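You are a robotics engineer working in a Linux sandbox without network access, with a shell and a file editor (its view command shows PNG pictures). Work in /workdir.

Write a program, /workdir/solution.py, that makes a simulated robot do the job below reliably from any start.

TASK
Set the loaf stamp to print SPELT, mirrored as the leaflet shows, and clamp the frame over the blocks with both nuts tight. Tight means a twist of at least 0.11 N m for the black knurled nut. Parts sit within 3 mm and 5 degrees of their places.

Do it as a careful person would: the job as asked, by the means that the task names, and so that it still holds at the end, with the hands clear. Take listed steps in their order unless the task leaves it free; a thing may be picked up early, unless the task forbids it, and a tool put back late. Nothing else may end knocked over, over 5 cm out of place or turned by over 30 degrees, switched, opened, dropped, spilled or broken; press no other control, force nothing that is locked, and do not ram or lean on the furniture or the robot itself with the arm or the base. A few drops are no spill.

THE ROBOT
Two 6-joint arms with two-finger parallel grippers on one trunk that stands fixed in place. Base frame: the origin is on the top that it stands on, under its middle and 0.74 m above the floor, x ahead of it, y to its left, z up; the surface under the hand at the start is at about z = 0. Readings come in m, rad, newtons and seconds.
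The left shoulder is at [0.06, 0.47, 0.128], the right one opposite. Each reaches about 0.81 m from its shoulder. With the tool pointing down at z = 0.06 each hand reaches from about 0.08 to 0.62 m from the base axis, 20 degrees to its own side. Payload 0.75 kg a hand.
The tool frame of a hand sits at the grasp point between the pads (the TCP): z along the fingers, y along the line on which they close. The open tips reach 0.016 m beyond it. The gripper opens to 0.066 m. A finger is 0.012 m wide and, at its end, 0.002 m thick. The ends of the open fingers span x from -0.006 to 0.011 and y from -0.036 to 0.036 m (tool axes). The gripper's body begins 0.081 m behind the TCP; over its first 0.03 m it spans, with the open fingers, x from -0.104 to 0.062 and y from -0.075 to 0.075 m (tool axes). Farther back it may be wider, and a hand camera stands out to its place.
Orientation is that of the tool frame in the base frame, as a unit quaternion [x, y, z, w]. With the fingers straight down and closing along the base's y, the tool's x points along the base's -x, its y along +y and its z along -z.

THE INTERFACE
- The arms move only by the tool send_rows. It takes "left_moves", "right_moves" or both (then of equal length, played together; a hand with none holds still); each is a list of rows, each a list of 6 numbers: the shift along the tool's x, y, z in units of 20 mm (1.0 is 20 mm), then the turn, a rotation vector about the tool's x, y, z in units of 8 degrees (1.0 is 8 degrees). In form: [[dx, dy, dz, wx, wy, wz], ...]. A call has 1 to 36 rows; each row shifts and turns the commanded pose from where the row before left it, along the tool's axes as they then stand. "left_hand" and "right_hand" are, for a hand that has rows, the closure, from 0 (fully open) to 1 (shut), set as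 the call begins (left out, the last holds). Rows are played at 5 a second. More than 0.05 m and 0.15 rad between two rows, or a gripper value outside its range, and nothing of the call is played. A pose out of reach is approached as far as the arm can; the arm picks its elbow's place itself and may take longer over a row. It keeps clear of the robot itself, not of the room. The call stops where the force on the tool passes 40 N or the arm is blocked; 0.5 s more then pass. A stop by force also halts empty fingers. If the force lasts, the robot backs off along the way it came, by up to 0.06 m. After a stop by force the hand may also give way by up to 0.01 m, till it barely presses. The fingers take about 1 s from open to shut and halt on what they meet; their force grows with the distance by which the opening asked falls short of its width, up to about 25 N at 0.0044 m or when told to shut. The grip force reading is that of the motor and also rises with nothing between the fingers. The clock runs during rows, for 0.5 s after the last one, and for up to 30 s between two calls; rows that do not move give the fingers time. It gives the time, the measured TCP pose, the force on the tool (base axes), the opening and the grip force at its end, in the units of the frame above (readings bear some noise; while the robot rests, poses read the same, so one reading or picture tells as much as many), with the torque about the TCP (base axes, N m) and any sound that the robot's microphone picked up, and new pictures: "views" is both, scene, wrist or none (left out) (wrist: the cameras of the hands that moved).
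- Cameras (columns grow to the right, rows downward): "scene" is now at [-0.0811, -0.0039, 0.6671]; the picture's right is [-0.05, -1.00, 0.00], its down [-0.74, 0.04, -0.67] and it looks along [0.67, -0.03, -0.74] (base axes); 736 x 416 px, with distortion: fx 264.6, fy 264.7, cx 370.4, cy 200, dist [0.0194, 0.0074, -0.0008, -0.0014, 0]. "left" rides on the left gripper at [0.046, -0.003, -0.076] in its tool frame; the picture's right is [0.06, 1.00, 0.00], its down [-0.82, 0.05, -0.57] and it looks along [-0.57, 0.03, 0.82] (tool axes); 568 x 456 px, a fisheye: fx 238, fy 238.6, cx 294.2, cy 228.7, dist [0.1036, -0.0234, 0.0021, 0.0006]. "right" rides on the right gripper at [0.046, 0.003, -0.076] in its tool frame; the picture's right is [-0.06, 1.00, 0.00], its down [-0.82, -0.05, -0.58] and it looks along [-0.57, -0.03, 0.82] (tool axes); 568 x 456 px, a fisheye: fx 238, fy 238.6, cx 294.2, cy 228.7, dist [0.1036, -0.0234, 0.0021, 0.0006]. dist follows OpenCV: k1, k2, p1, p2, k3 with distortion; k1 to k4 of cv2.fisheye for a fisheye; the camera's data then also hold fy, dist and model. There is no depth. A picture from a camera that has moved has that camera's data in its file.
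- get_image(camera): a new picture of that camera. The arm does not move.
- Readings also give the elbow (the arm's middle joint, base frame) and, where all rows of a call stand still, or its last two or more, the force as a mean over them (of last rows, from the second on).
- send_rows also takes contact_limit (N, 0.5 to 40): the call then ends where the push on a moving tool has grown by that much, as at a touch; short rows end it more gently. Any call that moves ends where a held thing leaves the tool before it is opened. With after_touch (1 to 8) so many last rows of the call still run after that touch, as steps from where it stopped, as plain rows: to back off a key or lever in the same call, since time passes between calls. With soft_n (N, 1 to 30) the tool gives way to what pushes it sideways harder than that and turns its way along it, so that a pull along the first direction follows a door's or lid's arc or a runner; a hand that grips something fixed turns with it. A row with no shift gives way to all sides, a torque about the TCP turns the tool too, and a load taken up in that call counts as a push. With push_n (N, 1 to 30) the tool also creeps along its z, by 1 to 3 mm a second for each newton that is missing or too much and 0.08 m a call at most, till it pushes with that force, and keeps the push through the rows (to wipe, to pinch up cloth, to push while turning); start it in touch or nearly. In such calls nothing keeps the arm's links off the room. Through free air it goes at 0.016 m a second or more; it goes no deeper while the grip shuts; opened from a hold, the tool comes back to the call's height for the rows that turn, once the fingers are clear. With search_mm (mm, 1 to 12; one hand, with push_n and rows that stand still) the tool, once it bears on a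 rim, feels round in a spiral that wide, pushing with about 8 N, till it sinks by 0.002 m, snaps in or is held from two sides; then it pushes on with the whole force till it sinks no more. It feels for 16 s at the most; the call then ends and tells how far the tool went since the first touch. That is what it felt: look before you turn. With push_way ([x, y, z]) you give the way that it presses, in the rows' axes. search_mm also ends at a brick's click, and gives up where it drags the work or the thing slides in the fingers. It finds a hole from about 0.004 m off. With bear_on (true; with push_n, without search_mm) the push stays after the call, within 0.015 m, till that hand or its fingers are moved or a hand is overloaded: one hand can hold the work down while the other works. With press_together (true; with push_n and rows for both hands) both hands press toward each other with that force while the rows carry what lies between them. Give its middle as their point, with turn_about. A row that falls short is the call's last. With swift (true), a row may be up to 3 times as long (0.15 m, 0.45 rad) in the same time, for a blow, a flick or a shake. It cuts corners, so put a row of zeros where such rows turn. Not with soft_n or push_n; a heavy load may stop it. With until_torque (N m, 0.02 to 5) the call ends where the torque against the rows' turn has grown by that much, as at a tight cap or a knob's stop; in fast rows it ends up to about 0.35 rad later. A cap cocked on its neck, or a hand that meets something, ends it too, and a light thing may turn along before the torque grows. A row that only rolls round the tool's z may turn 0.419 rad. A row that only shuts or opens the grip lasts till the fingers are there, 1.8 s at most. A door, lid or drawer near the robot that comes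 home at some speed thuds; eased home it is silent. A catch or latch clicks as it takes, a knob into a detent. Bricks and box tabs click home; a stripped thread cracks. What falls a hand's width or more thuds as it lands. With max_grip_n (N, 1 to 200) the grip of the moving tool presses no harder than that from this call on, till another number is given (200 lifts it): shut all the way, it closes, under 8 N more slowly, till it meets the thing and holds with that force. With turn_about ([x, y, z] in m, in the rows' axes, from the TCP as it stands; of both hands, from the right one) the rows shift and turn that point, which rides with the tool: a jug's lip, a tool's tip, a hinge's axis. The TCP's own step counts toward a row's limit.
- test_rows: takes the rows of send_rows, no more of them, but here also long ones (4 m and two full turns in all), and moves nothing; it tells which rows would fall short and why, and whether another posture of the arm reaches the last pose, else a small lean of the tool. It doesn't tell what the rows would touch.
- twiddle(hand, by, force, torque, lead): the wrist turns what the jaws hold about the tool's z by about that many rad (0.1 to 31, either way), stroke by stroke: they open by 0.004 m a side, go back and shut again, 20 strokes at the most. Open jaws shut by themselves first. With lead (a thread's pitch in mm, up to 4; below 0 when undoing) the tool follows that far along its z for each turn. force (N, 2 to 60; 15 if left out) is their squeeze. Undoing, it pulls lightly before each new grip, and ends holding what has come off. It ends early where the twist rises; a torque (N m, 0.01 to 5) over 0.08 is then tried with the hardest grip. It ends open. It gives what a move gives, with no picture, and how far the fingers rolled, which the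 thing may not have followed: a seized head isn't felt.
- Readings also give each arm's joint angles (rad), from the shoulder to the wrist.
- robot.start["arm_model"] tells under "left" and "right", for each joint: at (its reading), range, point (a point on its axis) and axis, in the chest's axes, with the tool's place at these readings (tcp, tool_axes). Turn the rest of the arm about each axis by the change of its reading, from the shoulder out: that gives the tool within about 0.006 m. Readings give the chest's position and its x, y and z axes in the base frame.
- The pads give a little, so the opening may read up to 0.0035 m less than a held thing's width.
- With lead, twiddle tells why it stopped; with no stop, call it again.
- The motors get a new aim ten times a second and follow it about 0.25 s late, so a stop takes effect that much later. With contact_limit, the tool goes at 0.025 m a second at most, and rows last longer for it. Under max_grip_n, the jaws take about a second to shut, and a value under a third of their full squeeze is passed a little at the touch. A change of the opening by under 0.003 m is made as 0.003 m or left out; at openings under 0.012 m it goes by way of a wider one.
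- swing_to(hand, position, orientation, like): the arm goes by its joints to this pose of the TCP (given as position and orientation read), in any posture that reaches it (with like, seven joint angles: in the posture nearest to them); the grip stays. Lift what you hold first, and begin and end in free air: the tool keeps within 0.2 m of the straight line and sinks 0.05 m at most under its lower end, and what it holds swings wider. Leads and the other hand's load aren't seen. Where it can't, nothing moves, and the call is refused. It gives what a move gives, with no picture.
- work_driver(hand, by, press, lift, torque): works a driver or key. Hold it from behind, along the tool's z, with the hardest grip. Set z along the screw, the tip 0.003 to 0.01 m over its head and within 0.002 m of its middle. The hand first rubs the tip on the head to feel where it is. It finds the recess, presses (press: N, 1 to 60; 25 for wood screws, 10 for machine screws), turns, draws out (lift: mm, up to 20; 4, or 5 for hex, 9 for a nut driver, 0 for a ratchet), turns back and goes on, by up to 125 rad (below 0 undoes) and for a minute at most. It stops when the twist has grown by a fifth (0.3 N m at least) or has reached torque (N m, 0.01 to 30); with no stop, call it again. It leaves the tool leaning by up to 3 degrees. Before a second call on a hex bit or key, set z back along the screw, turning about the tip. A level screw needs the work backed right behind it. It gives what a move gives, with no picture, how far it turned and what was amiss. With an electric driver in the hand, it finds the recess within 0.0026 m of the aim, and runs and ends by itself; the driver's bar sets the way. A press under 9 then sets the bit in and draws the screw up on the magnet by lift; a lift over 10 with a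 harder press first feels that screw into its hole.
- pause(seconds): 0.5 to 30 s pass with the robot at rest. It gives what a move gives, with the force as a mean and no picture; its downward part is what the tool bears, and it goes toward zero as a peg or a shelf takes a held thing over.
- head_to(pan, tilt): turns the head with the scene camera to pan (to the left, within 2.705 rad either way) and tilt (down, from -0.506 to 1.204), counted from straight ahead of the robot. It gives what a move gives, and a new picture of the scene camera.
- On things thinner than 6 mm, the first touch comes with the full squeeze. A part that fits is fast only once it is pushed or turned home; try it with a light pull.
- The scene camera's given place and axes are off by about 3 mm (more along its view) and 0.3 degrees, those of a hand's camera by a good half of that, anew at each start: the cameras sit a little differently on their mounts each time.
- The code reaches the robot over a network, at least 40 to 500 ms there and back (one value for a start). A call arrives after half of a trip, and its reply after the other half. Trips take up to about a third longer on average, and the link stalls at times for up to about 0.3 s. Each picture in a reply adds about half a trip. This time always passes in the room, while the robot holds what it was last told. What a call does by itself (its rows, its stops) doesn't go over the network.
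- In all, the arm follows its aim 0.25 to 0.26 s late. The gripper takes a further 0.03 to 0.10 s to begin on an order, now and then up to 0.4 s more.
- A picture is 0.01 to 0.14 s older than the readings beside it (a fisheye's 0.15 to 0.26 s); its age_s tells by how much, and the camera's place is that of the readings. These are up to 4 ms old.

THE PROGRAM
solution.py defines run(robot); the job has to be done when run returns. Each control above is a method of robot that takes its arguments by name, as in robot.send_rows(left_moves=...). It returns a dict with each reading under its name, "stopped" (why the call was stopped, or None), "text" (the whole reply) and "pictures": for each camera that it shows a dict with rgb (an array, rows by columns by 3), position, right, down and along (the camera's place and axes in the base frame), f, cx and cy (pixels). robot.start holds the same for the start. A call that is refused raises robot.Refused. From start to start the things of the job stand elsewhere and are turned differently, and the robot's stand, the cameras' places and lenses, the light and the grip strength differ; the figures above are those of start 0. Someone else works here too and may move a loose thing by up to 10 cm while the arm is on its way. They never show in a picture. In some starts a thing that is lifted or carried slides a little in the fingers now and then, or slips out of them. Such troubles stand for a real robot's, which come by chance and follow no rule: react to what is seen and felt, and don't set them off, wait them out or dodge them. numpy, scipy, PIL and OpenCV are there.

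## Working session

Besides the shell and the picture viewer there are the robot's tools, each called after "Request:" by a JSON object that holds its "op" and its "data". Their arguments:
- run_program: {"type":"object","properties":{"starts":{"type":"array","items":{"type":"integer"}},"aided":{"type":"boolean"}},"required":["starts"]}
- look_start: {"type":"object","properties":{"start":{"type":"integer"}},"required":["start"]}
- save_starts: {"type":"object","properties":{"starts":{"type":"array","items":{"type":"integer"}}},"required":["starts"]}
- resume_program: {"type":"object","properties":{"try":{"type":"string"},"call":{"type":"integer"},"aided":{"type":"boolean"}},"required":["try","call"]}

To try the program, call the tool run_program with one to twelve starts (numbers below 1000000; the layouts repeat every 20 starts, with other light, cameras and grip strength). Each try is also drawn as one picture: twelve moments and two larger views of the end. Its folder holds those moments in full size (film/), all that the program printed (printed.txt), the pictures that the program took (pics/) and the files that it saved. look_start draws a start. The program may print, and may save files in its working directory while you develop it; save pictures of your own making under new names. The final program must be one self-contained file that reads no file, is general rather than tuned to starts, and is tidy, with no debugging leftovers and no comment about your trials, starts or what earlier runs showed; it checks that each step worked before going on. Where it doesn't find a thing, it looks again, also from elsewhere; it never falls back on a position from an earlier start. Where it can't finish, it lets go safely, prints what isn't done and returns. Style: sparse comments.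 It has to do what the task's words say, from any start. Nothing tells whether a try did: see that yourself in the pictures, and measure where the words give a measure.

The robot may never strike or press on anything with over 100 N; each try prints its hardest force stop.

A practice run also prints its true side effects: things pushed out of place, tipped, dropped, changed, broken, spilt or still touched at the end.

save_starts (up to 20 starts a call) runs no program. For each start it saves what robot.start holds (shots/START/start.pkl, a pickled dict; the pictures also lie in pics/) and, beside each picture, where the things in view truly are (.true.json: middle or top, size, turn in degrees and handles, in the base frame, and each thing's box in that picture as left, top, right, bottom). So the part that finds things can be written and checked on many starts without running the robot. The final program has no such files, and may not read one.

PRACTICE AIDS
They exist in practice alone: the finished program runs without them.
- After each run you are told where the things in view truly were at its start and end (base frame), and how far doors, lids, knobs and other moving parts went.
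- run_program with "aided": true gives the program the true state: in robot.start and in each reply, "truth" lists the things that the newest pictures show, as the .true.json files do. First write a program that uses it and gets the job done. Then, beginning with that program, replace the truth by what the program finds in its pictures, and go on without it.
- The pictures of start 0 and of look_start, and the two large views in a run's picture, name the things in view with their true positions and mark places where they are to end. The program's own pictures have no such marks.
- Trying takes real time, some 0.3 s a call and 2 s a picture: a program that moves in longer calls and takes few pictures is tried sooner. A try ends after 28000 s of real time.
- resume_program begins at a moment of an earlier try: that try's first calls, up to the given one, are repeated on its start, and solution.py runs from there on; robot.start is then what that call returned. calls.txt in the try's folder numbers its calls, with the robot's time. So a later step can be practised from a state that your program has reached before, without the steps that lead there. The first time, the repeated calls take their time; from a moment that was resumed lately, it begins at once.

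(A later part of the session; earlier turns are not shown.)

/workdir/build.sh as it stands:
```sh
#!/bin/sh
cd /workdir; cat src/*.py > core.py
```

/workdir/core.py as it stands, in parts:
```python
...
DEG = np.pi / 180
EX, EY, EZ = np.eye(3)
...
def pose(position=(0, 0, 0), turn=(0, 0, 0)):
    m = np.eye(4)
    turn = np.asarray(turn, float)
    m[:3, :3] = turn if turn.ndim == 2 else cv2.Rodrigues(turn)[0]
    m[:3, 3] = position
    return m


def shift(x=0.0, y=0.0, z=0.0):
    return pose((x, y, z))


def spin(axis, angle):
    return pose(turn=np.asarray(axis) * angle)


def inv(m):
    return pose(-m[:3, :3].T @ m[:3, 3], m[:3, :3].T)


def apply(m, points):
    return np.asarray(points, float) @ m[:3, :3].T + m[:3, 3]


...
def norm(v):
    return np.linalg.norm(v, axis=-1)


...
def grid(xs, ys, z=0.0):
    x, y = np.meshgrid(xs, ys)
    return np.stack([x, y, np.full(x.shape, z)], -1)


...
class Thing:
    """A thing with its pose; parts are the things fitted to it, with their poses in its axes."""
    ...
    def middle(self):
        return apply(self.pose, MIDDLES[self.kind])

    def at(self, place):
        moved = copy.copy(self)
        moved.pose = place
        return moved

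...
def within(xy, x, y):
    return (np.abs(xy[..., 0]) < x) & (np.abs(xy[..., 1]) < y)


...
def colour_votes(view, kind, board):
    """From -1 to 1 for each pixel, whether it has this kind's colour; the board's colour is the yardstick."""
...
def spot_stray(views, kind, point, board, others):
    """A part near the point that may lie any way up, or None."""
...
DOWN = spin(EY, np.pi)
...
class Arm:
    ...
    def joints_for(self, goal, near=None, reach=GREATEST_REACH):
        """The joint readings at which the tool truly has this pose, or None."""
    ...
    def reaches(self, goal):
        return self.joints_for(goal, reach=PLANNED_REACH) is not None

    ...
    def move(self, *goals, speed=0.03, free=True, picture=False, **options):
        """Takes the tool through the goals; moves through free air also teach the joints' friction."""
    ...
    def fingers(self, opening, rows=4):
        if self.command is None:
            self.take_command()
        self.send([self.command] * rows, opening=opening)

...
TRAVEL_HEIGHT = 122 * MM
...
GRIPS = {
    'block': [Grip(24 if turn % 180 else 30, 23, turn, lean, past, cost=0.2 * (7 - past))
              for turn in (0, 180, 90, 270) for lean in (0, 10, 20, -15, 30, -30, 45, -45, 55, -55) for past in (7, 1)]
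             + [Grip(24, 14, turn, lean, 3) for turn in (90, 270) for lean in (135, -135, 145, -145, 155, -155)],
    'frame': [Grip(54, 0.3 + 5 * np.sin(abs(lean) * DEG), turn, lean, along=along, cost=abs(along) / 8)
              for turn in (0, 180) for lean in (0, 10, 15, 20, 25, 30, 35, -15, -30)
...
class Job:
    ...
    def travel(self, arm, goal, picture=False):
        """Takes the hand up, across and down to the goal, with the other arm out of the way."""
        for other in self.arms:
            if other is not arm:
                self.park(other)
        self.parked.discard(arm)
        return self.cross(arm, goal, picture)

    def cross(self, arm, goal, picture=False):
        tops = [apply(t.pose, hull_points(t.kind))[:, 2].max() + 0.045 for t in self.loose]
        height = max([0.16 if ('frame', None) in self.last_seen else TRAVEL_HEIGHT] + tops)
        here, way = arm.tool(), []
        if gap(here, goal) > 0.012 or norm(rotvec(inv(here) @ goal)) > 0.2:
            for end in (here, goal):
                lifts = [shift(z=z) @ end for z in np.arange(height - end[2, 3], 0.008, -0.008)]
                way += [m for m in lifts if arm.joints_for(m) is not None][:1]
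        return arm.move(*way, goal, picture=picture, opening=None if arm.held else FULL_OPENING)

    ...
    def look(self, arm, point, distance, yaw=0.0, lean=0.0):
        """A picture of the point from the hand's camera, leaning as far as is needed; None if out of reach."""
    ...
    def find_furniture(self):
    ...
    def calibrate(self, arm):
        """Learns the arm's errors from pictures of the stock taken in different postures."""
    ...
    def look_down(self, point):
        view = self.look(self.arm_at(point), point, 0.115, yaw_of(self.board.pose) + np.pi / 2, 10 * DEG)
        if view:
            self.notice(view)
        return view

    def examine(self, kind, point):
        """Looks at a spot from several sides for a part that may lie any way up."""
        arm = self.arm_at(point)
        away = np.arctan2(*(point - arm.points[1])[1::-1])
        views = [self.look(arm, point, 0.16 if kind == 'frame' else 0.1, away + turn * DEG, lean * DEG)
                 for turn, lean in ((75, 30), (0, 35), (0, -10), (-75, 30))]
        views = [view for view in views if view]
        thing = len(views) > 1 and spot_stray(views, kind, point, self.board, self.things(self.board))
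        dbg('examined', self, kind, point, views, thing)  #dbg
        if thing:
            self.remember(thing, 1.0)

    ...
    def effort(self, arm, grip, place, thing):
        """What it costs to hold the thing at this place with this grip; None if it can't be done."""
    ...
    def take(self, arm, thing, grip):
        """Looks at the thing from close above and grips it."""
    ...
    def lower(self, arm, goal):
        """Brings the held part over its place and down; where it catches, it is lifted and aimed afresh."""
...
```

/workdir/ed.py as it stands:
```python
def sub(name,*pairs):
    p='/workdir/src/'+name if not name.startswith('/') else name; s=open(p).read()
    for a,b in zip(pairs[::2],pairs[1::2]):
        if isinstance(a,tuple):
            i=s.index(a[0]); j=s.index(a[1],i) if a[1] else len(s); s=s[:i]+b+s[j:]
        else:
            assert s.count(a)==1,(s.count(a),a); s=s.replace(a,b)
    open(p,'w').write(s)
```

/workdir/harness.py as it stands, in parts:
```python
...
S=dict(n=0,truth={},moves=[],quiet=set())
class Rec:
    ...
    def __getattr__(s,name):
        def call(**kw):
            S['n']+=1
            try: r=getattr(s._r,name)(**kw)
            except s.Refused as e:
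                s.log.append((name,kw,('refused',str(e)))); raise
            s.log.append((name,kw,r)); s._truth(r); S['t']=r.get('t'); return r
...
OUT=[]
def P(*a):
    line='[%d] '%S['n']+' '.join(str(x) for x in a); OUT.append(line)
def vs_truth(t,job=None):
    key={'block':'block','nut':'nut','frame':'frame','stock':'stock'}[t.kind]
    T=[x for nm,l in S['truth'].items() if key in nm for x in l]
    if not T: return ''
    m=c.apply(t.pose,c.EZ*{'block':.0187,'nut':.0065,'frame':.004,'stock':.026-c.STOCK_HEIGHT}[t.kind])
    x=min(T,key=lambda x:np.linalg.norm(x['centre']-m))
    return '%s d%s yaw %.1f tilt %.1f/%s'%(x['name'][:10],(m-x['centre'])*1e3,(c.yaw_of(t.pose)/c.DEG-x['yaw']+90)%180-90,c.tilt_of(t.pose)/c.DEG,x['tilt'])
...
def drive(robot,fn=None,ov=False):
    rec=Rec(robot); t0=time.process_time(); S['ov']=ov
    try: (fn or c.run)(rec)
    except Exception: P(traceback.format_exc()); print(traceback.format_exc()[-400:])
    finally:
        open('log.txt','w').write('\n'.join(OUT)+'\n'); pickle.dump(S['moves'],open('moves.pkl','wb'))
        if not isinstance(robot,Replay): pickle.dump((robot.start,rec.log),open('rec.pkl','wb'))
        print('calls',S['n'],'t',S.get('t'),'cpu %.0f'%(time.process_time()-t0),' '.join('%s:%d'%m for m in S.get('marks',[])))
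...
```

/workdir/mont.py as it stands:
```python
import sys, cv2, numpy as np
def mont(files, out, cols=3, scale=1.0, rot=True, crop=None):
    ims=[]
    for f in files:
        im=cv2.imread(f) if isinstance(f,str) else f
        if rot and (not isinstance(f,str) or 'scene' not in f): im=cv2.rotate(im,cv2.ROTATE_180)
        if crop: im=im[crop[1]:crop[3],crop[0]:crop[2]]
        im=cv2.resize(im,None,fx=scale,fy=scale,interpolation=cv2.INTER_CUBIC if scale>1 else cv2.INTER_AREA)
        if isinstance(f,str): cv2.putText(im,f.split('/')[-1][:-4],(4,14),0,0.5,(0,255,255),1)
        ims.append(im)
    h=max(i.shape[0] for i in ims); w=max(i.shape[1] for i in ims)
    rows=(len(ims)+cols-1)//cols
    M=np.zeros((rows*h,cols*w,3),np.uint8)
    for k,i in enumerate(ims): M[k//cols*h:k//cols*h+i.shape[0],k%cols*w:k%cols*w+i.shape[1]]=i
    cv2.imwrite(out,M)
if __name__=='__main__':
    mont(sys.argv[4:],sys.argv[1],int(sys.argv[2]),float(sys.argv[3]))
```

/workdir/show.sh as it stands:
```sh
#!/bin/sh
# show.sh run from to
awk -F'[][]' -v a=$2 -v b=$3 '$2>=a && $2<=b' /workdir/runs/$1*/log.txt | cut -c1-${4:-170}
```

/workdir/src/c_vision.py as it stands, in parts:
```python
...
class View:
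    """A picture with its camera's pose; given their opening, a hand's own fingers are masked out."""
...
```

```bash
cd /workdir; du -sh runs/024*; df -h /workdir | tail -1; for s in 13 15 11 0; do echo == $s; grep -E "EXAMINED|hyp|PRINT|PLAN" runs/024_start$s/log.txt | cut -c1-140 | head -14; done
```

```text
908M	runs/024_start0
689M	runs/024_start11
1.8G	runs/024_start13
1023M	runs/024_start15
/dev/vda        252G  7.8G   74G  10% /
== 13
[26]     hyp votes 0.90 share 0.01 keeper fra d[122.6 -90.6  50.9] yaw 45.3 tilt 31.9/0
[26]     hyp votes 0.88 share 0.06 keeper fra d[119.6 -91.5  54.7] yaw 38.9 tilt 24.0/0
[26]     hyp votes 0.88 share 0.03 keeper fra d[127.  -87.2  51. ] yaw 44.0 tilt 40.4/0
[26]     hyp votes 0.87 share 0.03 keeper fra d[123.9 -89.1  61.4] yaw 49.2 tilt 30.7/0
[26]     hyp votes 0.87 share 0.20 keeper fra d[ 128.5 -100.    39.1] yaw 51.1 tilt 43.2/0
[26]     hyp votes 0.87 share 0.03 keeper fra d[122.5 -94.1  48.4] yaw 52.1 tilt 40.6/0
[26]     hyp votes 0.87 share 0.04 keeper fra d[130.  -90.2  42.6] yaw 47.1 tilt 44.9/0
[26]     hyp votes 0.87 share 0.04 keeper fra d[127.9 -98.5  43.7] yaw 45.8 tilt 32.0/0
[26]   EXAMINED frame [502.  42.  30.] 2 None
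[30]     hyp votes 0.40 share 0.11 keeper fra d[ 56.6 -36.   20.9] yaw 1.5 tilt 68.5/0
[30]     hyp votes 0.36 share 0.14 keeper fra d[ 59.4 -37.7  34.2] yaw -1.3 tilt 33.8/0
[30]     hyp votes 0.35 share 0.14 keeper fra d[ 52.9 -70.8  23.5] yaw 4.9 tilt 64.7/0
[30]     hyp votes 0.35 share 0.10 keeper fra d[ 44.  -55.4  52.7] yaw 18.0 tilt 57.1/0
[30]     hyp votes 0.34 share 0.10 keeper fra d[ 47.  -74.2  45.4] yaw 18.5 tilt 57.5/0
== 15
[27]     hyp votes 0.33 share 0.15 keeper fra d[104.4 -54.6 100.6] yaw -45.2 tilt 9.3/0
[27]     hyp votes 0.33 share 0.17 keeper fra d[106.5 -55.8 104.1] yaw -46.2 tilt 3.7/0
[27]     hyp votes 0.33 share 0.10 keeper fra d[108.7 -55.3 100. ] yaw -43.6 tilt 10.4/0
[27]     hyp votes 0.33 share 0.11 keeper fra d[110.9 -48.7  99.1] yaw -43.8 tilt 15.6/0
[27]     hyp votes 0.33 share 0.17 keeper fra d[ 99.5 -61.1 103.4] yaw -46.1 tilt 8.6/0
[27]     hyp votes 0.33 share 0.15 keeper fra d[ 82.7 -76.8 101.6] yaw -46.3 tilt 6.3/0
[27]     hyp votes 0.33 share 0.12 keeper fra d[101.8 -62.2 102. ] yaw -44.1 tilt 7.1/0
[27]     hyp votes 0.33 share 0.15 keeper fra d[ 90.3 -70.1 102.6] yaw -46.4 tilt 5.8/0
[27]   EXAMINED frame [503. -40.  30.] 4 None
[31]     hyp votes 0.31 share 0.06 keeper fra d[ 54.4 -32.3  90.6] yaw -1.9 tilt 33.3/0
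[31]     hyp votes 0.29 share 0.22 keeper fra d[ 59.  -33.4  37.9] yaw 2.7 tilt 29.3/0
[31]     hyp votes 0.29 share 0.19 keeper fra d[ 56.6 -28.5  41. ] yaw 3.2 tilt 28.1/0
[31]     hyp votes 0.29 share 0.19 keeper fra d[ 57.5 -34.1  39.2] yaw 1.5 tilt 28.0/0
[31]     hyp votes 0.29 share 0.04 keeper fra d[ 54.9 -33.2  37.5] yaw 2.8 tilt 48.7/0
== 11
[28]     hyp votes 0.58 share 0.72 keeper fra d[-1.6  3.1  0.4] yaw -0.2 tilt 0.5/0
[28]     hyp votes 0.41 share 0.03 keeper fra d[ 97.9 -17.6  88.1] yaw -10.9 tilt 50.5/0
[28]     hyp votes 0.41 share 0.08 keeper fra d[ 99.4 -17.6  94.4] yaw -10.5 tilt 26.8/0
[28]     hyp votes 0.41 share 0.04 keeper fra d[ 96.7 -17.6  85.6] yaw -10.1 tilt 51.3/0
[28]     hyp votes 0.40 share 0.08 keeper fra d[ 98.5 -17.8  95. ] yaw -7.5 tilt 26.0/0
[28]     hyp votes 0.40 share 0.06 keeper fra d[ 96.1 -16.6  93.1] yaw -8.1 tilt 17.6/0
[28]     hyp votes 0.39 share 0.08 keeper fra d[ 99.2 -16.7  95. ] yaw -10.7 tilt 25.5/0
[28]     hyp votes 0.39 share 0.06 keeper fra d[ 90.2 -17.7  93.8] yaw 0.3 tilt 20.9/0
[28]   EXAMINED frame [504.  91.  30.] 4 (None, 'keeper fra d[-1.6  3.1  0.4] yaw -0.2 tilt 0.5/0')
[28] PLAN block ear at [377. 399.  12.] left turn 0 lean 0 cost 0.0 to [364. 154.  34.] final
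[38] PLAN block ear at [ 324. -113.   11.] right turn 180 lean 0 cost 0.0 to [362. -13.  34.] final
[50] PLAN block S at [ 360. -168.   11.] right turn 0 lean 10 cost 1.0 to [363.  14.  34.] final
[73] PLAN block P at [307. 271.  12.] left turn 180 lean 0 cost 0.0 to [363.  42.  34.] final
[88] PLAN block E at [462. 389.  12.] left turn 0 lean 0 cost 0.0 to [363.  71.  34.] final
== 0
[28]     hyp votes 0.57 share 0.09 keeper fra d[ 91.1 -47.4 102.1] yaw -3.4 tilt 8.2/0
[28]     hyp votes 0.56 share 0.07 keeper fra d[ 80.7 -45.6  96.9] yaw -5.8 tilt 27.0/0
[28]     hyp votes 0.56 share 0.07 keeper fra d[ 88.3 -46.7 100.5] yaw -5.2 tilt 10.2/0
[28]     hyp votes 0.56 share 0.08 keeper fra d[ 88.9 -37.4 103.7] yaw -5.4 tilt 5.5/0
[28]     hyp votes 0.56 share 0.07 keeper fra d[ 85.7 -44.8  95.4] yaw -9.9 tilt 26.7/0
[28]     hyp votes 0.56 share 0.04 keeper fra d[ 82.1 -39.8  92.4] yaw -11.4 tilt 40.8/0
[28]     hyp votes 0.56 share 0.08 keeper fra d[ 86.3 -44.9 100.5] yaw -3.2 tilt 14.9/0
[28]     hyp votes 0.56 share 0.07 keeper fra d[ 88.8 -45.5 103.4] yaw -7.5 tilt 4.2/0
[28]   EXAMINED frame [508.  77.  30.] 4 None
[32]     hyp votes 0.39 share 0.18 keeper fra d[ 35.  -46.3   4.3] yaw 4.0 tilt 37.6/0
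[32]     hyp votes 0.38 share 0.11 keeper fra d[ 29.4 -85.1  46.6] yaw 13.8 tilt 58.3/0
[32]     hyp votes 0.38 share 0.13 keeper fra d[ 35.2 -76.2  12. ] yaw -0.8 tilt 42.7/0
[32]     hyp votes 0.37 share 0.11 keeper fra d[ 26.6 -52.8  56.8] yaw 12.9 tilt 57.6/0
[32]     hyp votes 0.36 share 0.12 keeper fra d[ 28.6 -84.6  45.7] yaw 13.6 tilt 63.4/0
```

```bash
cd /workdir && rm -f runs/024*/rec.pkl && rm -rf runs/024*/pics && cat > ex.py <<'E'
import sys,pickle,glob,cv2,numpy as np,time
import harness as H, core as c
from mont import mont
def load(f):
    kind,point,vs,board,others,truth=pickle.load(open(f,'rb'))
    H.S['truth']=truth
    return kind,point,[c.View(*v) for v in vs],board,others
def show(fs,out='/tmp/m.png',scale=.62):
    ims=[]
    for f in fs:
        kind,point,views,board,others=load(f)
        row=[v.picture['rgb'][...,::-1].copy() for v in views]; blank=[row[0]*0]*(4-len(row))
        ims+=row+blank+[cv2.applyColorMap(np.uint8((c.colour_votes(v,kind,board)+1)*127),cv2.COLORMAP_JET) for v in views]+blank
    mont(ims,out,4,scale)
def test(f,n=4):
    kind,point,views,board,others=load(f); H.OUT.clear(); t0=time.time()
    t=c.spot_stray(views,kind,point,board,others)
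    print(f[-22:],kind,(point*1e3).round(),len(views),'%.1fs'%(time.time()-t0),'->',(t.glyph,H.vs_truth(t)) if t else None)
    for l in H.OUT[:n]: print(l[4:])
    return t,views
if __name__=='__main__':
    if sys.argv[1]=='show': show(sys.argv[2:])
    else:
        for f in sys.argv[2:]: test(f,int(sys.argv[1]))
E
grep -h EXAMINED runs/024_start{0,11,15}/log.txt | grep block | cut -c1-120 | awk '{k=$4$5$6} !(k in s){s[k]=1;print}' | head -50; python3 ex.py show runs/024_start13/ex/026.pkl runs/024_start15/ex/027.pkl
```

```text
[157]   EXAMINED block [368. 158.  40.] 4 None
[164]   EXAMINED block [553. 287.  30.] 4 None
[190]   EXAMINED block [598. 243.  30.] 4 None
[194]   EXAMINED block [595. 281.  30.] 4 None
[229]   EXAMINED block [257.  -7.  40.] 4 None
[246]   EXAMINED block [551. 286.  30.] 4 None
[273]   EXAMINED block [592. 230.  30.] 4 None
[277]   EXAMINED block [592. 282.  30.] 4 None
[283]   EXAMINED block [ 519. -227.   30.] 4 None
[303]   EXAMINED block [259.  -9.  40.] 4 None
[320]   EXAMINED block [552. 287.  30.] 4 None
[347]   EXAMINED block [591. 231.  30.] 4 None
[351]   EXAMINED block [592. 284.  30.] 4 None
[386]   EXAMINED block [369. -10.  40.] 4 None
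[401]   EXAMINED block [551. 287.  30.] 4 None
[424]   EXAMINED block [594. 233.  30.] 4 None
[428]   EXAMINED block [593. 283.  30.] 4 None
[491]   EXAMINED block [575.  68.  30.] 4 None
[495]   EXAMINED block [588. 229.  30.] 4 None
[658]   EXAMINED block [554. 285.  30.] 4 None
[662]   EXAMINED block [559. 342.  30.] 4 None
[781]   EXAMINED block [552. 286.  30.] 4 None
[806]   EXAMINED block [ 517. -229.   30.] 4 None
[844]   EXAMINED block [552. 285.  30.] 4 None
[904]   EXAMINED block [553. 288.  30.] 4 None
[963]   EXAMINED block [553. 286.  30.] 4 None
[122]   EXAMINED block [363. 126.  40.] 4 None
[127]   EXAMINED block [549. 226.  30.] 4 None
[154]   EXAMINED block [577. 238.  30.] 4 None
[184]   EXAMINED block [549. 227.  30.] 4 None
[198]   EXAMINED block [364. 496.  30.] 4 None
[222]   EXAMINED block [ 410. -255.   30.] 4 None
[241]   EXAMINED block [363. 125.  40.] 4 None
[246]   EXAMINED block [550. 227.  30.] 4 None
[260]   EXAMINED block [364. 497.  30.] 4 None
[275]   EXAMINED block [582. 233.  30.] 4 (None, 'letter-t b d[-1.7  1.7  1.2] yaw 0.2 tilt 96.5/100')
[288]   EXAMINED block [254. 175.  30.] 4 None
[298]   EXAMINED block [359. 498.  30.] 3 None
[310]   EXAMINED block [543. 100.  30.] 4 None
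[314]   EXAMINED block [569.  58.  30.] 4 None
[319]   EXAMINED block [ 444. -133.   30.] 4 None
[362]   EXAMINED block [258. 181.  30.] 4 None
[415]   EXAMINED block [260. 180.  30.] 4 None
[448]   EXAMINED block [ 413. -259.   30.] 4 None
[467]   EXAMINED block [364. 125.  40.] 4 None
[485]   EXAMINED block [360. 502.  30.] 3 None
[504]   EXAMINED block [ 275. -301.   30.] 3 None
[512]   EXAMINED block [ 414. -263.   30.] 4 None
[536]   EXAMINED block [259. 180.  30.] 4 None
[572]   EXAMINED block [ 412. -258.   30.] 4 None
```

View /tmp/m.png

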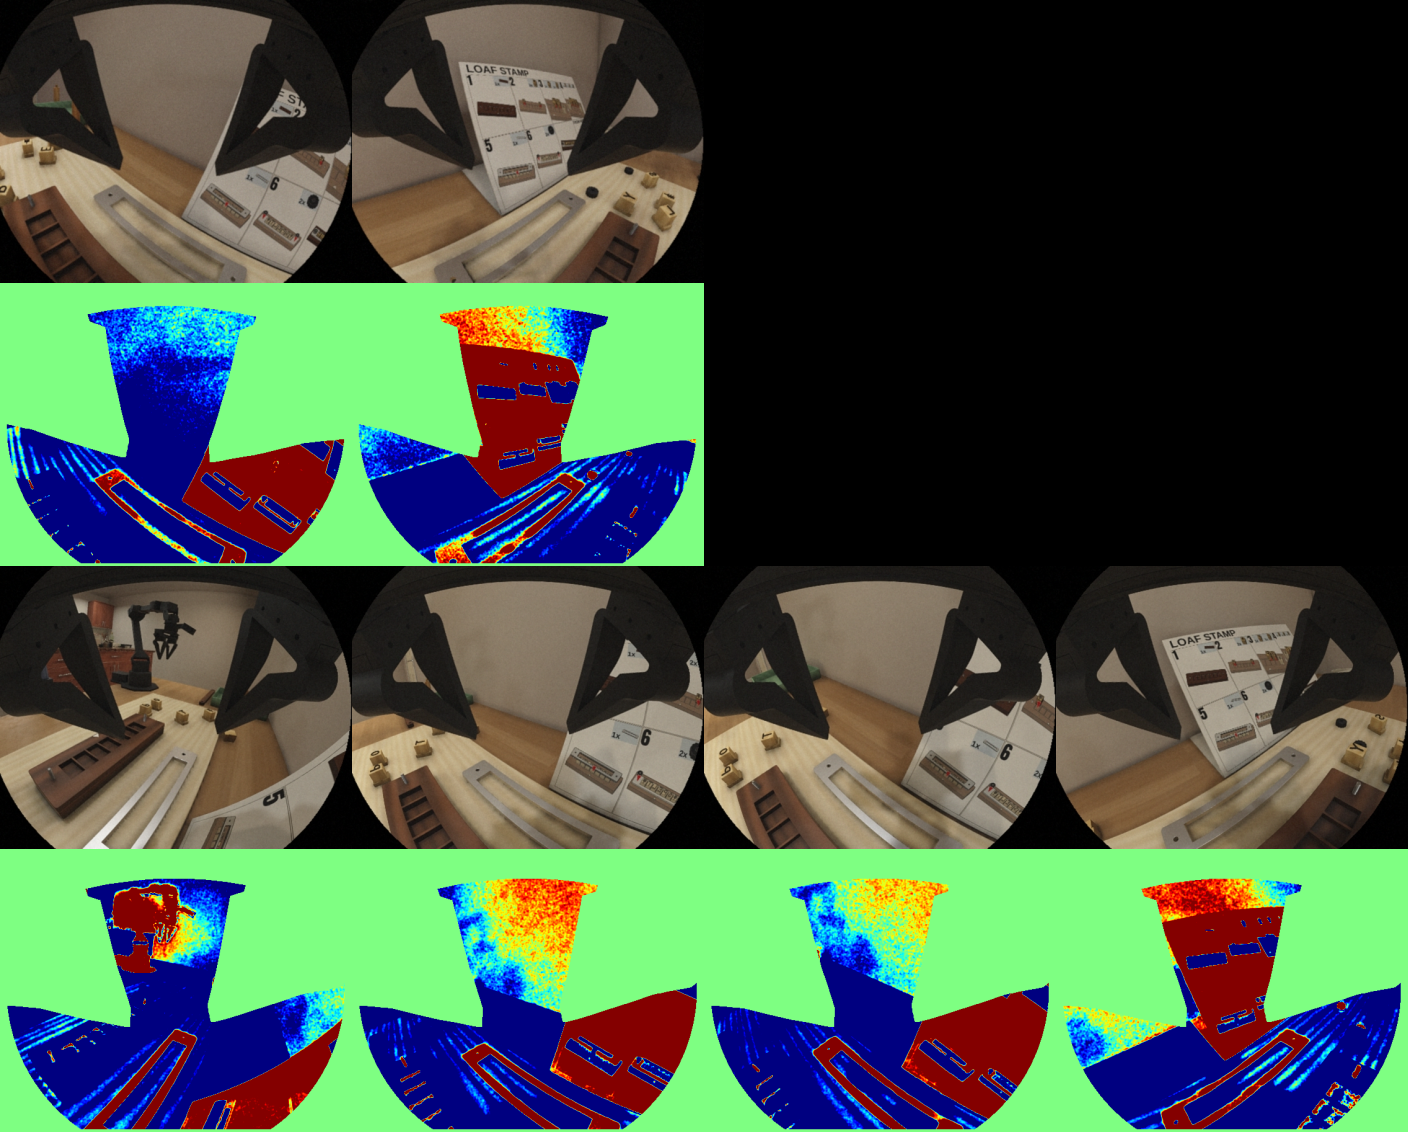

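```bash
cd /workdir && python3 ex.py 4 runs/024_start0/ex/164.pkl runs/024_start11/ex/{127,154,275,288}.pkl; grep EXAM runs/024_start15/log.txt | grep block | head -4;  ./show.sh 024_start11 275 284 130 | grep -v hyp; python3 ex.py show runs/024_start0/ex/164.pkl runs/024_start11/ex/154.pkl
```

```text
/024_start0/ex/164.pkl block [553. 287.  30.] 4 1.2s -> None
    hyp votes 0.36 share 0.41 wheat-ear  d[ 4.9  4.7 -5. ] yaw -5.7 tilt 85.6/26
    hyp votes 0.35 share 0.44 wheat-ear  d[ 3.6  5.7 -1.3] yaw -1.2 tilt 93.3/26
    hyp votes 0.32 share 0.38 wheat-ear  d[ 4.7  4.8 -3.2] yaw -5.3 tilt 83.6/26
    hyp votes 0.31 share 0.42 wheat-ear  d[ 3.7  5.5 -0.7] yaw -0.8 tilt 92.1/26
024_start11/ex/127.pkl block [549. 226.  30.] 4 1.0s -> None
    hyp votes 0.35 share 0.31 letter-t b d[-0.6  1.3  1. ] yaw -0.8 tilt 16.7/100
    hyp votes 0.33 share 0.20 letter-t b d[-0.7  7.1  2.8] yaw 43.8 tilt 107.9/100
    hyp votes 0.33 share 0.38 letter-t b d[1.5 0.6 1.5] yaw -1.1 tilt 80.3/100
    hyp votes 0.33 share 0.49 letter-t b d[-0.1  1.  -0.4] yaw 0.2 tilt 91.9/100
024_start11/ex/154.pkl block [577. 238.  30.] 4 1.0s -> None
    hyp votes 0.33 share 0.56 letter-t b d[-1.3  1.5  1. ] yaw -2.9 tilt 91.5/100
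    hyp votes 0.33 share 0.32 letter-t b d[-2.1  0.4 -1.3] yaw 3.3 tilt 103.8/100
    hyp votes 0.33 share 0.37 letter-t b d[0.4 0.8 2.4] yaw -5.3 tilt 85.4/100
    hyp votes 0.33 share 0.24 letter-t b d[-4.6  2.3 -0.2] yaw -17.4 tilt 103.2/100
024_start11/ex/275.pkl block [582. 233.  30.] 4 0.9s -> (None, 'letter-t b d[-1.7  1.7  1.2] yaw 0.2 tilt 96.5/100')
    hyp votes 0.36 share 0.36 letter-t b d[-4.2  2.3  0.5] yaw -1.7 tilt 98.0/100
    hyp votes 0.35 share 0.23 letter-t b d[-3.1  1.9  1.2] yaw -1.8 tilt 113.5/100
    hyp votes 0.34 share 0.50 letter-t b d[-2.2  1.9  1.7] yaw -0.4 tilt 2.5/100
    hyp votes 0.34 share 0.46 letter-t b d[0.1 1.3 1.2] yaw -1.1 tilt 86.7/100
024_start11/ex/288.pkl block [254. 175.  30.] 4 1.2s -> None
    hyp votes 0.23 share 0.57 letter-t b d[-1.8 -1.   2.1] yaw 0.6 tilt 96.4/100
    hyp votes 0.22 share 0.22 letter-t b d[-2.3 -3.3  4.3] yaw 89.2 tilt 83.1/100
    hyp votes 0.22 share 0.39 letter-t b d[-2.8  0.3  1. ] yaw 1.5 tilt 4.2/100
    hyp votes 0.21 share 0.23 letter-t b d[-4.4 -4.8  2.1] yaw -88.6 tilt 95.8/100
[209]   EXAMINED block [366. -26.  40.] 4 None
[224]   EXAMINED block [565. 215.  30.] 4 None
[230]   EXAMINED block [ 475. -270.   30.] 4 None
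[234]   EXAMINED block [ 373. -358.   30.] 4 None
[275]   EXAMINED block [582. 233.  30.] 4 (None, 'letter-t b d[-1.7  1.7  1.2] yaw 0.2 tilt 96.5/100')
[275] PLAN block None at [560. 235.  20.] left turn 90 lean -135 cost 13.5 to [236. 173.  33.] RELAY
[276]   see block None 0.85  True letter-t b d[-1.   1.   1.7] yaw 0.5 tilt 95.6/100
[279]   grip w 23.1 miss [ 0.3 -0.8 -0.1]
```

View /tmp/m.png

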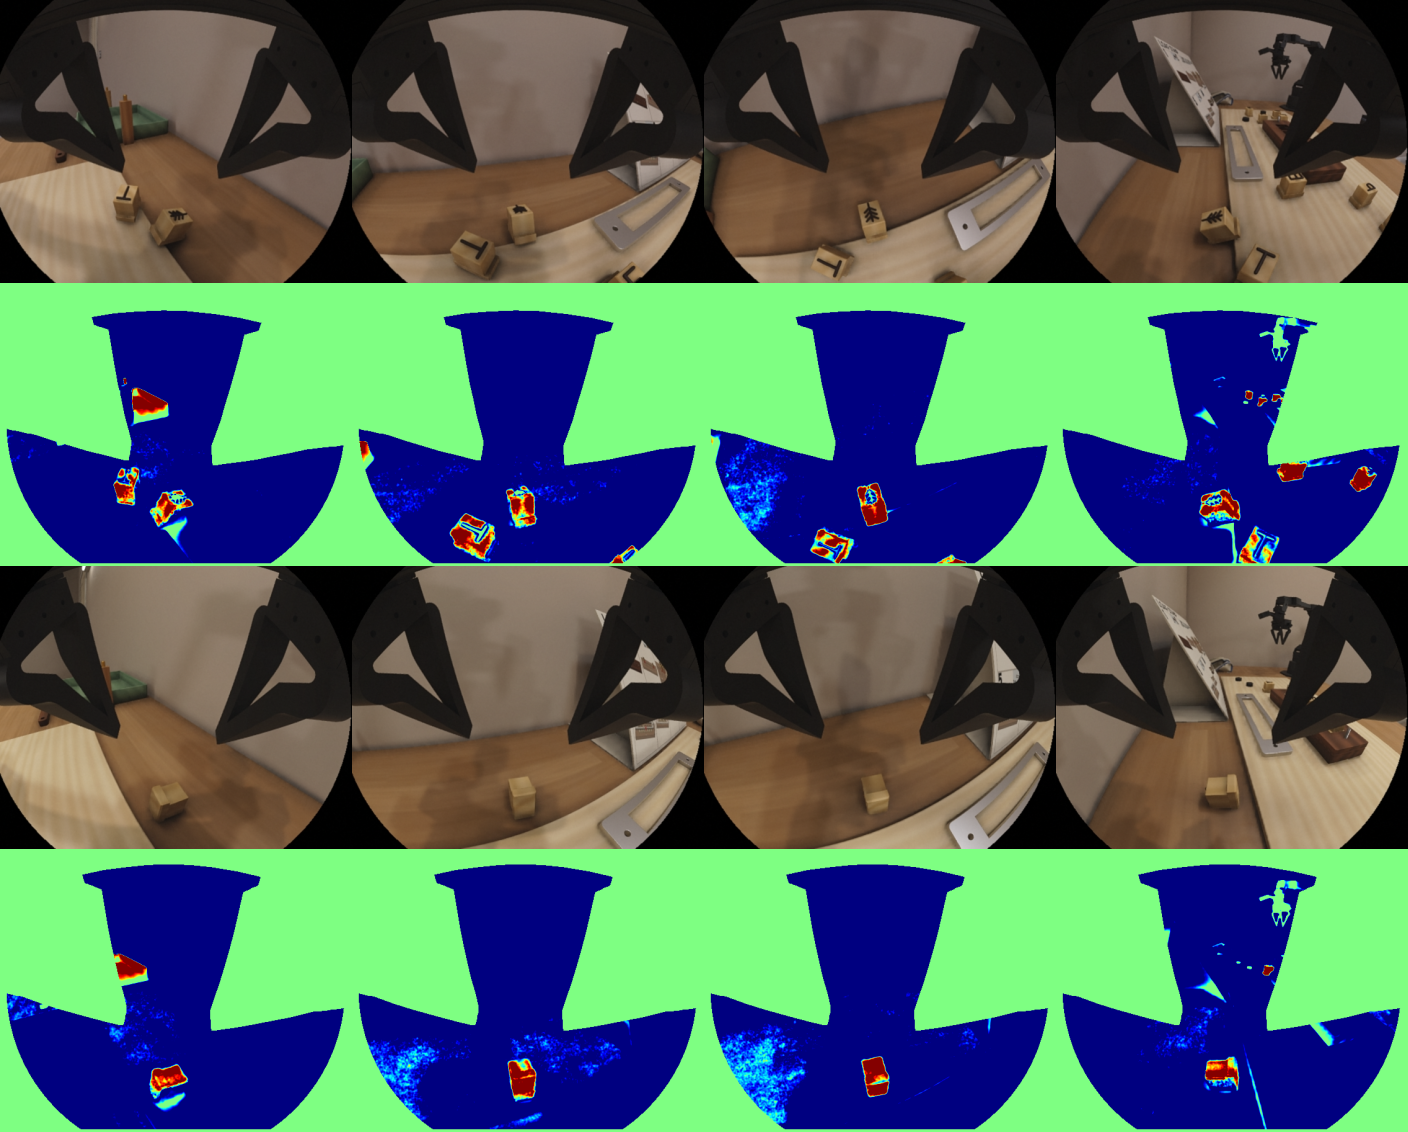

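```bash
cd /workdir && python3 - <<'E'
from ed import sub
sub('f_job.py',
("        views = [self.look(arm, point, 0.16 if kind","        thing = len(views) > 1"),
'''        over_stock = within(apply(inv(self.stock.pose), point), 0.16, 0.065)
        point = np.r_[point[:2], 0.065 if over_stock else 0.03]
        views = (self.look(arm, point, 0.13 if kind == 'frame' else 0.09, away + turn * DEG, lean * DEG)
                 for turn, lean in ((85, 40), (0, 45), (0, -10), (-85, 40), (-50, 20), (50, 20), (0, 15)))
        views = list(itertools.islice(filter(None, views), 4))
''',
"height = max([0.16 if ('frame', None) in self.last_seen else TRAVEL_HEIGHT] + tops)",
"height = max([0.16 if self.last_seen and not arm.held else TRAVEL_HEIGHT] + tops)")
sub('/workdir/harness.py',"            S['n']+=1\n","            S['n']+=1\n            if S['n']>S.get('limit',800): raise RuntimeError('call limit')\n")
E
./build.sh; cat > droptest.py <<'E'
import sys
sys.path.insert(0,'/workdir')
import numpy as np, harness as H, core as c
from core import *
def true_thing(t):
    kind=[k for k in ('block','nut','frame') if k in t['name']][0]
    return kind
def work(robot):
    rng=np.random.default_rng(int(abs(robot.start['left_position'][0])*1e5))
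    job=Job(robot); job.find_furniture()
    for arm in job.arms:
        job.calibrate(arm)
        for point in apply(job.board.pose, grid([-0.28*arm.side],(-0.07,0.04,0.15),0.03)[:,0]): job.look_down(point)
    off=job.stock.pose[:3,3]-H.S['truth']['walnut stamp stock'][0]['centre']; off[2]=0
    f=H.S['truth']['keeper frame'][0]
    job.examine('frame',np.array(f['centre'])+off)
    job.loose=[t for t in job.loose if t.kind!='frame']+[Thing('frame',pose(np.r_[(f['centre']+off)[:2],.012],EZ*f['yaw']*DEG))]
    def drop(thing,at,tilt):
        takes=sorted([(e+g.cost,i,a,g) for a in job.arms for i,g in enumerate(GRIPS[thing.kind]) for e in [job.effort(a,g,thing.pose,thing)] if e is not None and a.reaches(pose(np.r_[at,.125])@DOWN@spin(EY,0)) or False],key=lambda o:o[:2]) 
        takes=[t for t in takes if t[0]<6]
        if not takes: return
        _,_,arm,g=takes[0]; job.take(arm,thing,g)
        for _ in range(30):
            a=rng.uniform(0,6.3); goal=pose(np.r_[at,.125],np.array([np.cos(a),np.sin(a),0])*tilt*DEG)@spin(EZ,rng.uniform(0,6.3))@DOWN
            if arm.reaches(goal): break
        job.travel(arm,goal); arm.fingers(.066,8); arm.held=None
        arm.move(shift(z=.035)@pose(np.r_[at,.125])@spin(EZ,0)@pose(turn=goal[:3,:3])) if arm.joints_for(shift(z=.035)@goal) is not None else None
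        job.last_seen['x']=1
        job.look_down(np.r_[at,.05])
        job.loose=[t for t in job.loose if norm(t.middle()[:2]-at)>.09 or t in before]
        robot.head_to(pan=0,tilt=.95)
        name={'nut':'nut','frame':'frame'}.get(thing.kind) or ('wheat' if thing.glyph=='ear' else 'letter-'+thing.glyph.lower())
        T=[x for nm,l in H.S['truth'].items() if name in nm for x in l]
        x=min(T,key=lambda x:norm(np.array(x['centre'][:2])-at)); H.P('DROPPED',x['name'],x['centre'],x['yaw'],x['tilt'])
        p=np.array(x['centre'])+off+rng.normal(size=3)*.008
        n=len(job.loose); job.examine(thing.kind,p)
        job.last_seen.clear()
    order=[t for t in job.loose if t.kind=='block']+[t for t in job.loose if t.kind=='nut']+[t for t in job.loose if t.kind=='frame']
    for i,thing in enumerate(order):
        before=list(job.loose)
        side=1 if thing.pose[1,3]>0 else -1
        if i%2==0 or thing.kind=='frame': at=apply(job.stock.pose,[rng.uniform(-.11,.11),rng.uniform(-.04,.04),0])[:2]
        else: at=np.array([rng.uniform(.23,.3),side*rng.uniform(-.02,.2)])
        if side<0: at[1]=min(at[1],.04)
        try: drop(thing,at,rng.choice([0,15,30,45]) if thing.kind!='frame' else 8)
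        except Trouble as e:
            print(e)
            for a in job.arms: a.held=None
def run(robot):
    H.drive(robot,work)
E
printf "import sys\nsys.path.insert(0,'/workdir')\nfrom droptest import run\n" > solution.py; python3 -c "import solution"
```

```text
(no output)
```

Request:
{"op": "run_program", "data": {"starts": [14,16,17,19], "aided": true}}

```text
start 14: the program ran to its end; ended at 551 s after 157 calls; force stops 0; side effects: none; picture: runs/025_start14/film.png
truly, at the start (base frame, m): walnut stamp stock middle [0.33, 0.156, 0.038], turned 96.0 degrees; letter-p block middle [0.31, 0.37, 0.031], turned -90.0 degrees; wheat-ear block middle [0.435, 0.378, 0.031], turned -38.0 degrees; letter-t block middle [0.456, 0.308, 0.03], turned -16.0 degrees; letter-l block middle [0.31, -0.03, 0.03], turned -88.0 degrees; wheat-ear block middle [0.31, -0.095, 0.031], turned 88.0 degrees; letter-s block middle [0.41, -0.155, 0.031], turned -101.0 degrees; letter-e block middle [0.508, 0.357, 0.03], turned 98.0 degrees; keeper frame middle [0.485, 0.14, 0.016], turned -90.0 degrees; black knurled nut middle [0.493, -0.167, 0.019], turned 165.0 degrees; black knurled nut middle [0.474, -0.064, 0.019], turned -67.0 degrees; letter-y block middle [0.39, -0.03, 0.031], turned -94.0 degrees; loaf stamp board middle [0.37, 0.17, 0.006], turned -90.0 degrees; letter-o block middle [0.31, 0.435, 0.031], turned -93.0 degrees; loaf stamp leaflet middle [0.645, -0.07, 0.133], turned -90.0 degrees
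truly, at the end (base frame, m): walnut stamp stock middle [0.33, 0.156, 0.038], turned 96.0 degrees; letter-p block middle [0.135, 0.337, 0.012], turned 155.0 degrees; wheat-ear block middle [0.278, 0.352, 0.024], turned 96.0 degrees; letter-t block middle [0.227, 0.191, 0.03], turned -102.0 degrees; letter-l block middle [0.262, 0.006, 0.024], turned -24.0 degrees; wheat-ear block middle [0.229, -0.135, 0.031], turned 83.0 degrees; letter-s block middle [0.41, -0.155, 0.031], turned -101.0 degrees; letter-e block middle [0.327, 0.18, 0.053], turned -84.0 degrees; keeper frame middle [0.35, 0.245, 0.049], turned 16.0 degrees; black knurled nut middle [0.493, -0.167, 0.019], turned 165.0 degrees; black knurled nut middle [0.424, -0.073, 0.019], turned -65.0 degrees; loaf stamp board middle [0.37, 0.17, 0.006], turned -90.0 degrees; letter-y block middle [0.165, -0.126, 0.012], turned 119.0 degrees; napkin middle [0.548, -0.466, 0.026], its own corners [[0.475, -0.394, 0.001], [0.531, -0.517, 0.001], [0.5, -0.558, 0.01], [0.69, -0.4, 0.003]], 23% lying open; letter-o block middle [0.273, -0.04, 0.024], turned 0.0 degrees
the nut is not where it was
calls 157 t 550.5 cpu 31

start 16: the program ran to its end; ended at 594 s after 161 calls; force stops 0; side effects: none; picture: runs/025_start16/film.png
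truly, at the start (base frame, m): walnut stamp stock middle [0.365, 0.12, 0.038], turned -90.0 degrees; letter-p block middle [0.31, 0.32, 0.031], turned -90.0 degrees; wheat-ear block middle [0.521, 0.404, 0.031], turned 136.0 degrees; letter-t block middle [0.392, 0.418, 0.03], turned 50.0 degrees; letter-l block middle [0.327, -0.05, 0.03], turned -91.0 degrees; wheat-ear block middle [0.31, -0.145, 0.031], turned 88.0 degrees; letter-s block middle [0.366, -0.244, 0.031], turned 17.0 degrees; letter-e block middle [0.491, 0.279, 0.03], turned 16.0 degrees; keeper frame middle [0.485, 0.09, 0.016], turned -90.0 degrees; black knurled nut middle [0.509, -0.141, 0.019], turned 37.0 degrees; black knurled nut middle [0.451, -0.173, 0.019], turned -62.0 degrees; loaf stamp board middle [0.37, 0.12, 0.006], turned -90.0 degrees; letter-y block middle [0.39, -0.08, 0.031], turned -94.0 degrees; letter-o block middle [0.31, 0.385, 0.031], turned -93.0 degrees; loaf stamp leaflet middle [0.645, -0.12, 0.133], turned -90.0 degrees
truly, at the end (base frame, m): walnut stamp stock middle [0.365, 0.12, 0.038], turned -90.0 degrees; letter-p block middle [0.384, 0.046, 0.063], turned -164.0 degrees; wheat-ear block middle [0.345, 0.125, 0.056], turned 173.0 degrees; letter-t block middle [0.345, 0.029, 0.062], turned -119.0 degrees; letter-l block middle [0.481, 0.011, 0.029], turned -170.0 degrees; wheat-ear block middle [0.237, 0.0, 0.024], turned 109.0 degrees; letter-s block middle [0.366, -0.244, 0.031], turned 17.0 degrees; letter-e block middle [0.303, 0.077, 0.03], turned -179.0 degrees; keeper frame middle [0.485, 0.09, 0.016], turned -90.0 degrees; black knurled nut middle [0.299, -0.102, 0.019], turned 100.0 degrees; black knurled nut middle [0.451, -0.173, 0.019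], turned -62.0 degrees; loaf stamp board middle [0.37, 0.12, 0.006], turned -90.0 degrees; letter-o block middle [0.269, 0.094, 0.024], turned -24.0 degrees; loaf stamp leaflet middle [0.645, -0.12, 0.133], turned -90.0 degrees; letter-y block middle [0.254, -0.123, 0.031], turned -104.0 degrees; napkin middle [0.548, -0.516, 0.026], its own corners [[0.475, -0.444, 0.001], [0.531, -0.568, 0.001], [0.5, -0.609, 0.01], [0.69, -0.45, 0.003]], 23% lying open
the frame is not where it was
calls 161 t 593.9 cpu 30

start 17: the program ran to its end; ended at 668 s after 158 calls; force stops 0; side effects: none; picture: runs/025_start17/film.png
truly, at the start (base frame, m): walnut stamp stock middle [0.365, 0.07, 0.038], turned -90.0 degrees; letter-p block middle [0.31, 0.27, 0.031], turned -90.0 degrees; wheat-ear block middle [0.536, 0.253, 0.031], turned 117.0 degrees; letter-t block middle [0.37, 0.267, 0.03], turned 83.0 degrees; letter-l block middle [0.31, -0.13, 0.03], turned -88.0 degrees; wheat-ear block middle [0.307, -0.256, 0.031], turned -143.0 degrees; letter-s block middle [0.458, -0.132, 0.031], turned -162.0 degrees; letter-e block middle [0.45, 0.3, 0.03], turned 125.0 degrees; keeper frame middle [0.485, 0.04, 0.016], turned -90.0 degrees; black knurled nut middle [0.414, -0.246, 0.019], turned 53.0 degrees; black knurled nut middle [0.509, -0.178, 0.019], turned 148.0 degrees; letter-y block middle [0.39, -0.13, 0.031], turned -94.0 degrees; loaf stamp board middle [0.37, 0.07, 0.006], turned -90.0 degrees; letter-o block middle [0.31, 0.335, 0.031], turned -93.0 degrees; loaf stamp leaflet middle [0.645, -0.17, 0.133], turned -90.0 degrees
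truly, at the end (base frame, m): walnut stamp stock middle [0.365, 0.07, 0.038], turned -90.0 degrees; letter-p block middle [0.368, 0.123, 0.06], turned -167.0 degrees; wheat-ear block middle [0.392, 0.028, 0.063], turned 67.0 degrees; letter-t block middle [0.271, 0.046, 0.03], turned -57.0 degrees; letter-l block middle [0.313, -0.128, 0.03], turned -87.0 degrees; wheat-ear block middle [0.225, -0.166, 0.024], turned -114.0 degrees; letter-s block middle [0.458, -0.132, 0.031], turned -162.0 degrees; letter-e block middle [0.447, 0.103, 0.024], turned -69.0 degrees; keeper frame middle [0.326, 0.161, 0.062], turned 176.0 degrees; black knurled nut middle [0.253, -0.143, 0.025], turned -115.0 degrees; black knurled nut middle [0.509, -0.178, 0.019], turned 148.0 degrees; letter-o block middle [0.232, 0.16, 0.031], turned -151.0 degrees; loaf stamp board middle [0.37, 0.07, 0.006], turned -90.0 degrees; letter-y block middle [0.276, 0.013, 0.024], turned -55.0 degrees; napkin middle [0.548, -0.566, 0.026], its own corners [[0.475, -0.494, 0.001], [0.531, -0.618, 0.001], [0.5, -0.659, 0.01], [0.69, -0.5, 0.003]], 23% lying open
the block is not where it was
calls 158 t 667.5 cpu 31

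start 19: the program ran to its end; ended at 595 s after 175 calls; force stops 0; side effects: none; picture: runs/025_start19/film.png
truly, at the start (base frame, m): walnut stamp stock middle [0.365, 0.07, 0.038], turned -90.0 degrees; letter-p block middle [0.326, 0.257, 0.031], turned -163.0 degrees; wheat-ear block middle [0.475, 0.372, 0.031], turned 166.0 degrees; letter-t block middle [0.397, 0.278, 0.03], turned -113.0 degrees; letter-l block middle [0.317, -0.108, 0.03], turned 65.0 degrees; wheat-ear block middle [0.321, -0.198, 0.031], turned 104.0 degrees; letter-s block middle [0.503, -0.151, 0.031], turned -94.0 degrees; letter-e block middle [0.38, 0.365, 0.03], turned -4.0 degrees; keeper frame middle [0.485, 0.04, 0.016], turned -90.0 degrees; black knurled nut middle [0.475, -0.207, 0.019], turned 166.0 degrees; black knurled nut middle [0.401, -0.299, 0.019], turned -66.0 degrees; letter-y block middle [0.39, -0.13, 0.031], turned -94.0 degrees; loaf stamp board middle [0.37, 0.07, 0.006], turned -90.0 degrees; letter-o block middle [0.31, 0.335, 0.031], turned -93.0 degrees; loaf stamp leaflet middle [0.645, -0.17, 0.133], turned -90.0 degrees
truly, at the end (base frame, m): walnut stamp stock middle [0.365, 0.07, 0.038], turned -90.0 degrees; letter-p block middle [0.279, 0.033, 0.024], turned -121.0 degrees; wheat-ear block middle [0.435, 0.113, 0.038], turned 90.0 degrees; letter-t block middle [0.291, 0.178, 0.03], turned 129.0 degrees; letter-l block middle [0.383, 0.031, 0.056], turned 96.0 degrees; wheat-ear block middle [0.229, -0.176, 0.031], turned 81.0 degrees; letter-s block middle [0.346, -0.008, 0.063], turned -13.0 degrees; letter-e block middle [0.38, 0.365, 0.03], turned -4.0 degrees; keeper frame middle [0.4, 0.155, 0.048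], turned 56.0 degrees; black knurled nut middle [0.475, -0.207, 0.019], turned 166.0 degrees; black knurled nut middle [0.299, -0.033, 0.026], turned 84.0 degrees; loaf stamp board middle [0.37, 0.07, 0.006], turned -90.0 degrees; letter-o block middle [0.273, 0.072, 0.031], turned -95.0 degrees; letter-y block middle [0.26, -0.116, 0.024], turned 74.0 degrees; napkin middle [0.548, -0.566, 0.026], its own corners [[0.475, -0.494, 0.001], [0.531, -0.618, 0.001], [0.5, -0.659, 0.01], [0.69, -0.5, 0.003]], 23% lying open; loaf stamp leaflet middle [0.645, -0.17, 0.133], turned -90.0 degrees
calls 175 t 595.0 cpu 34
```

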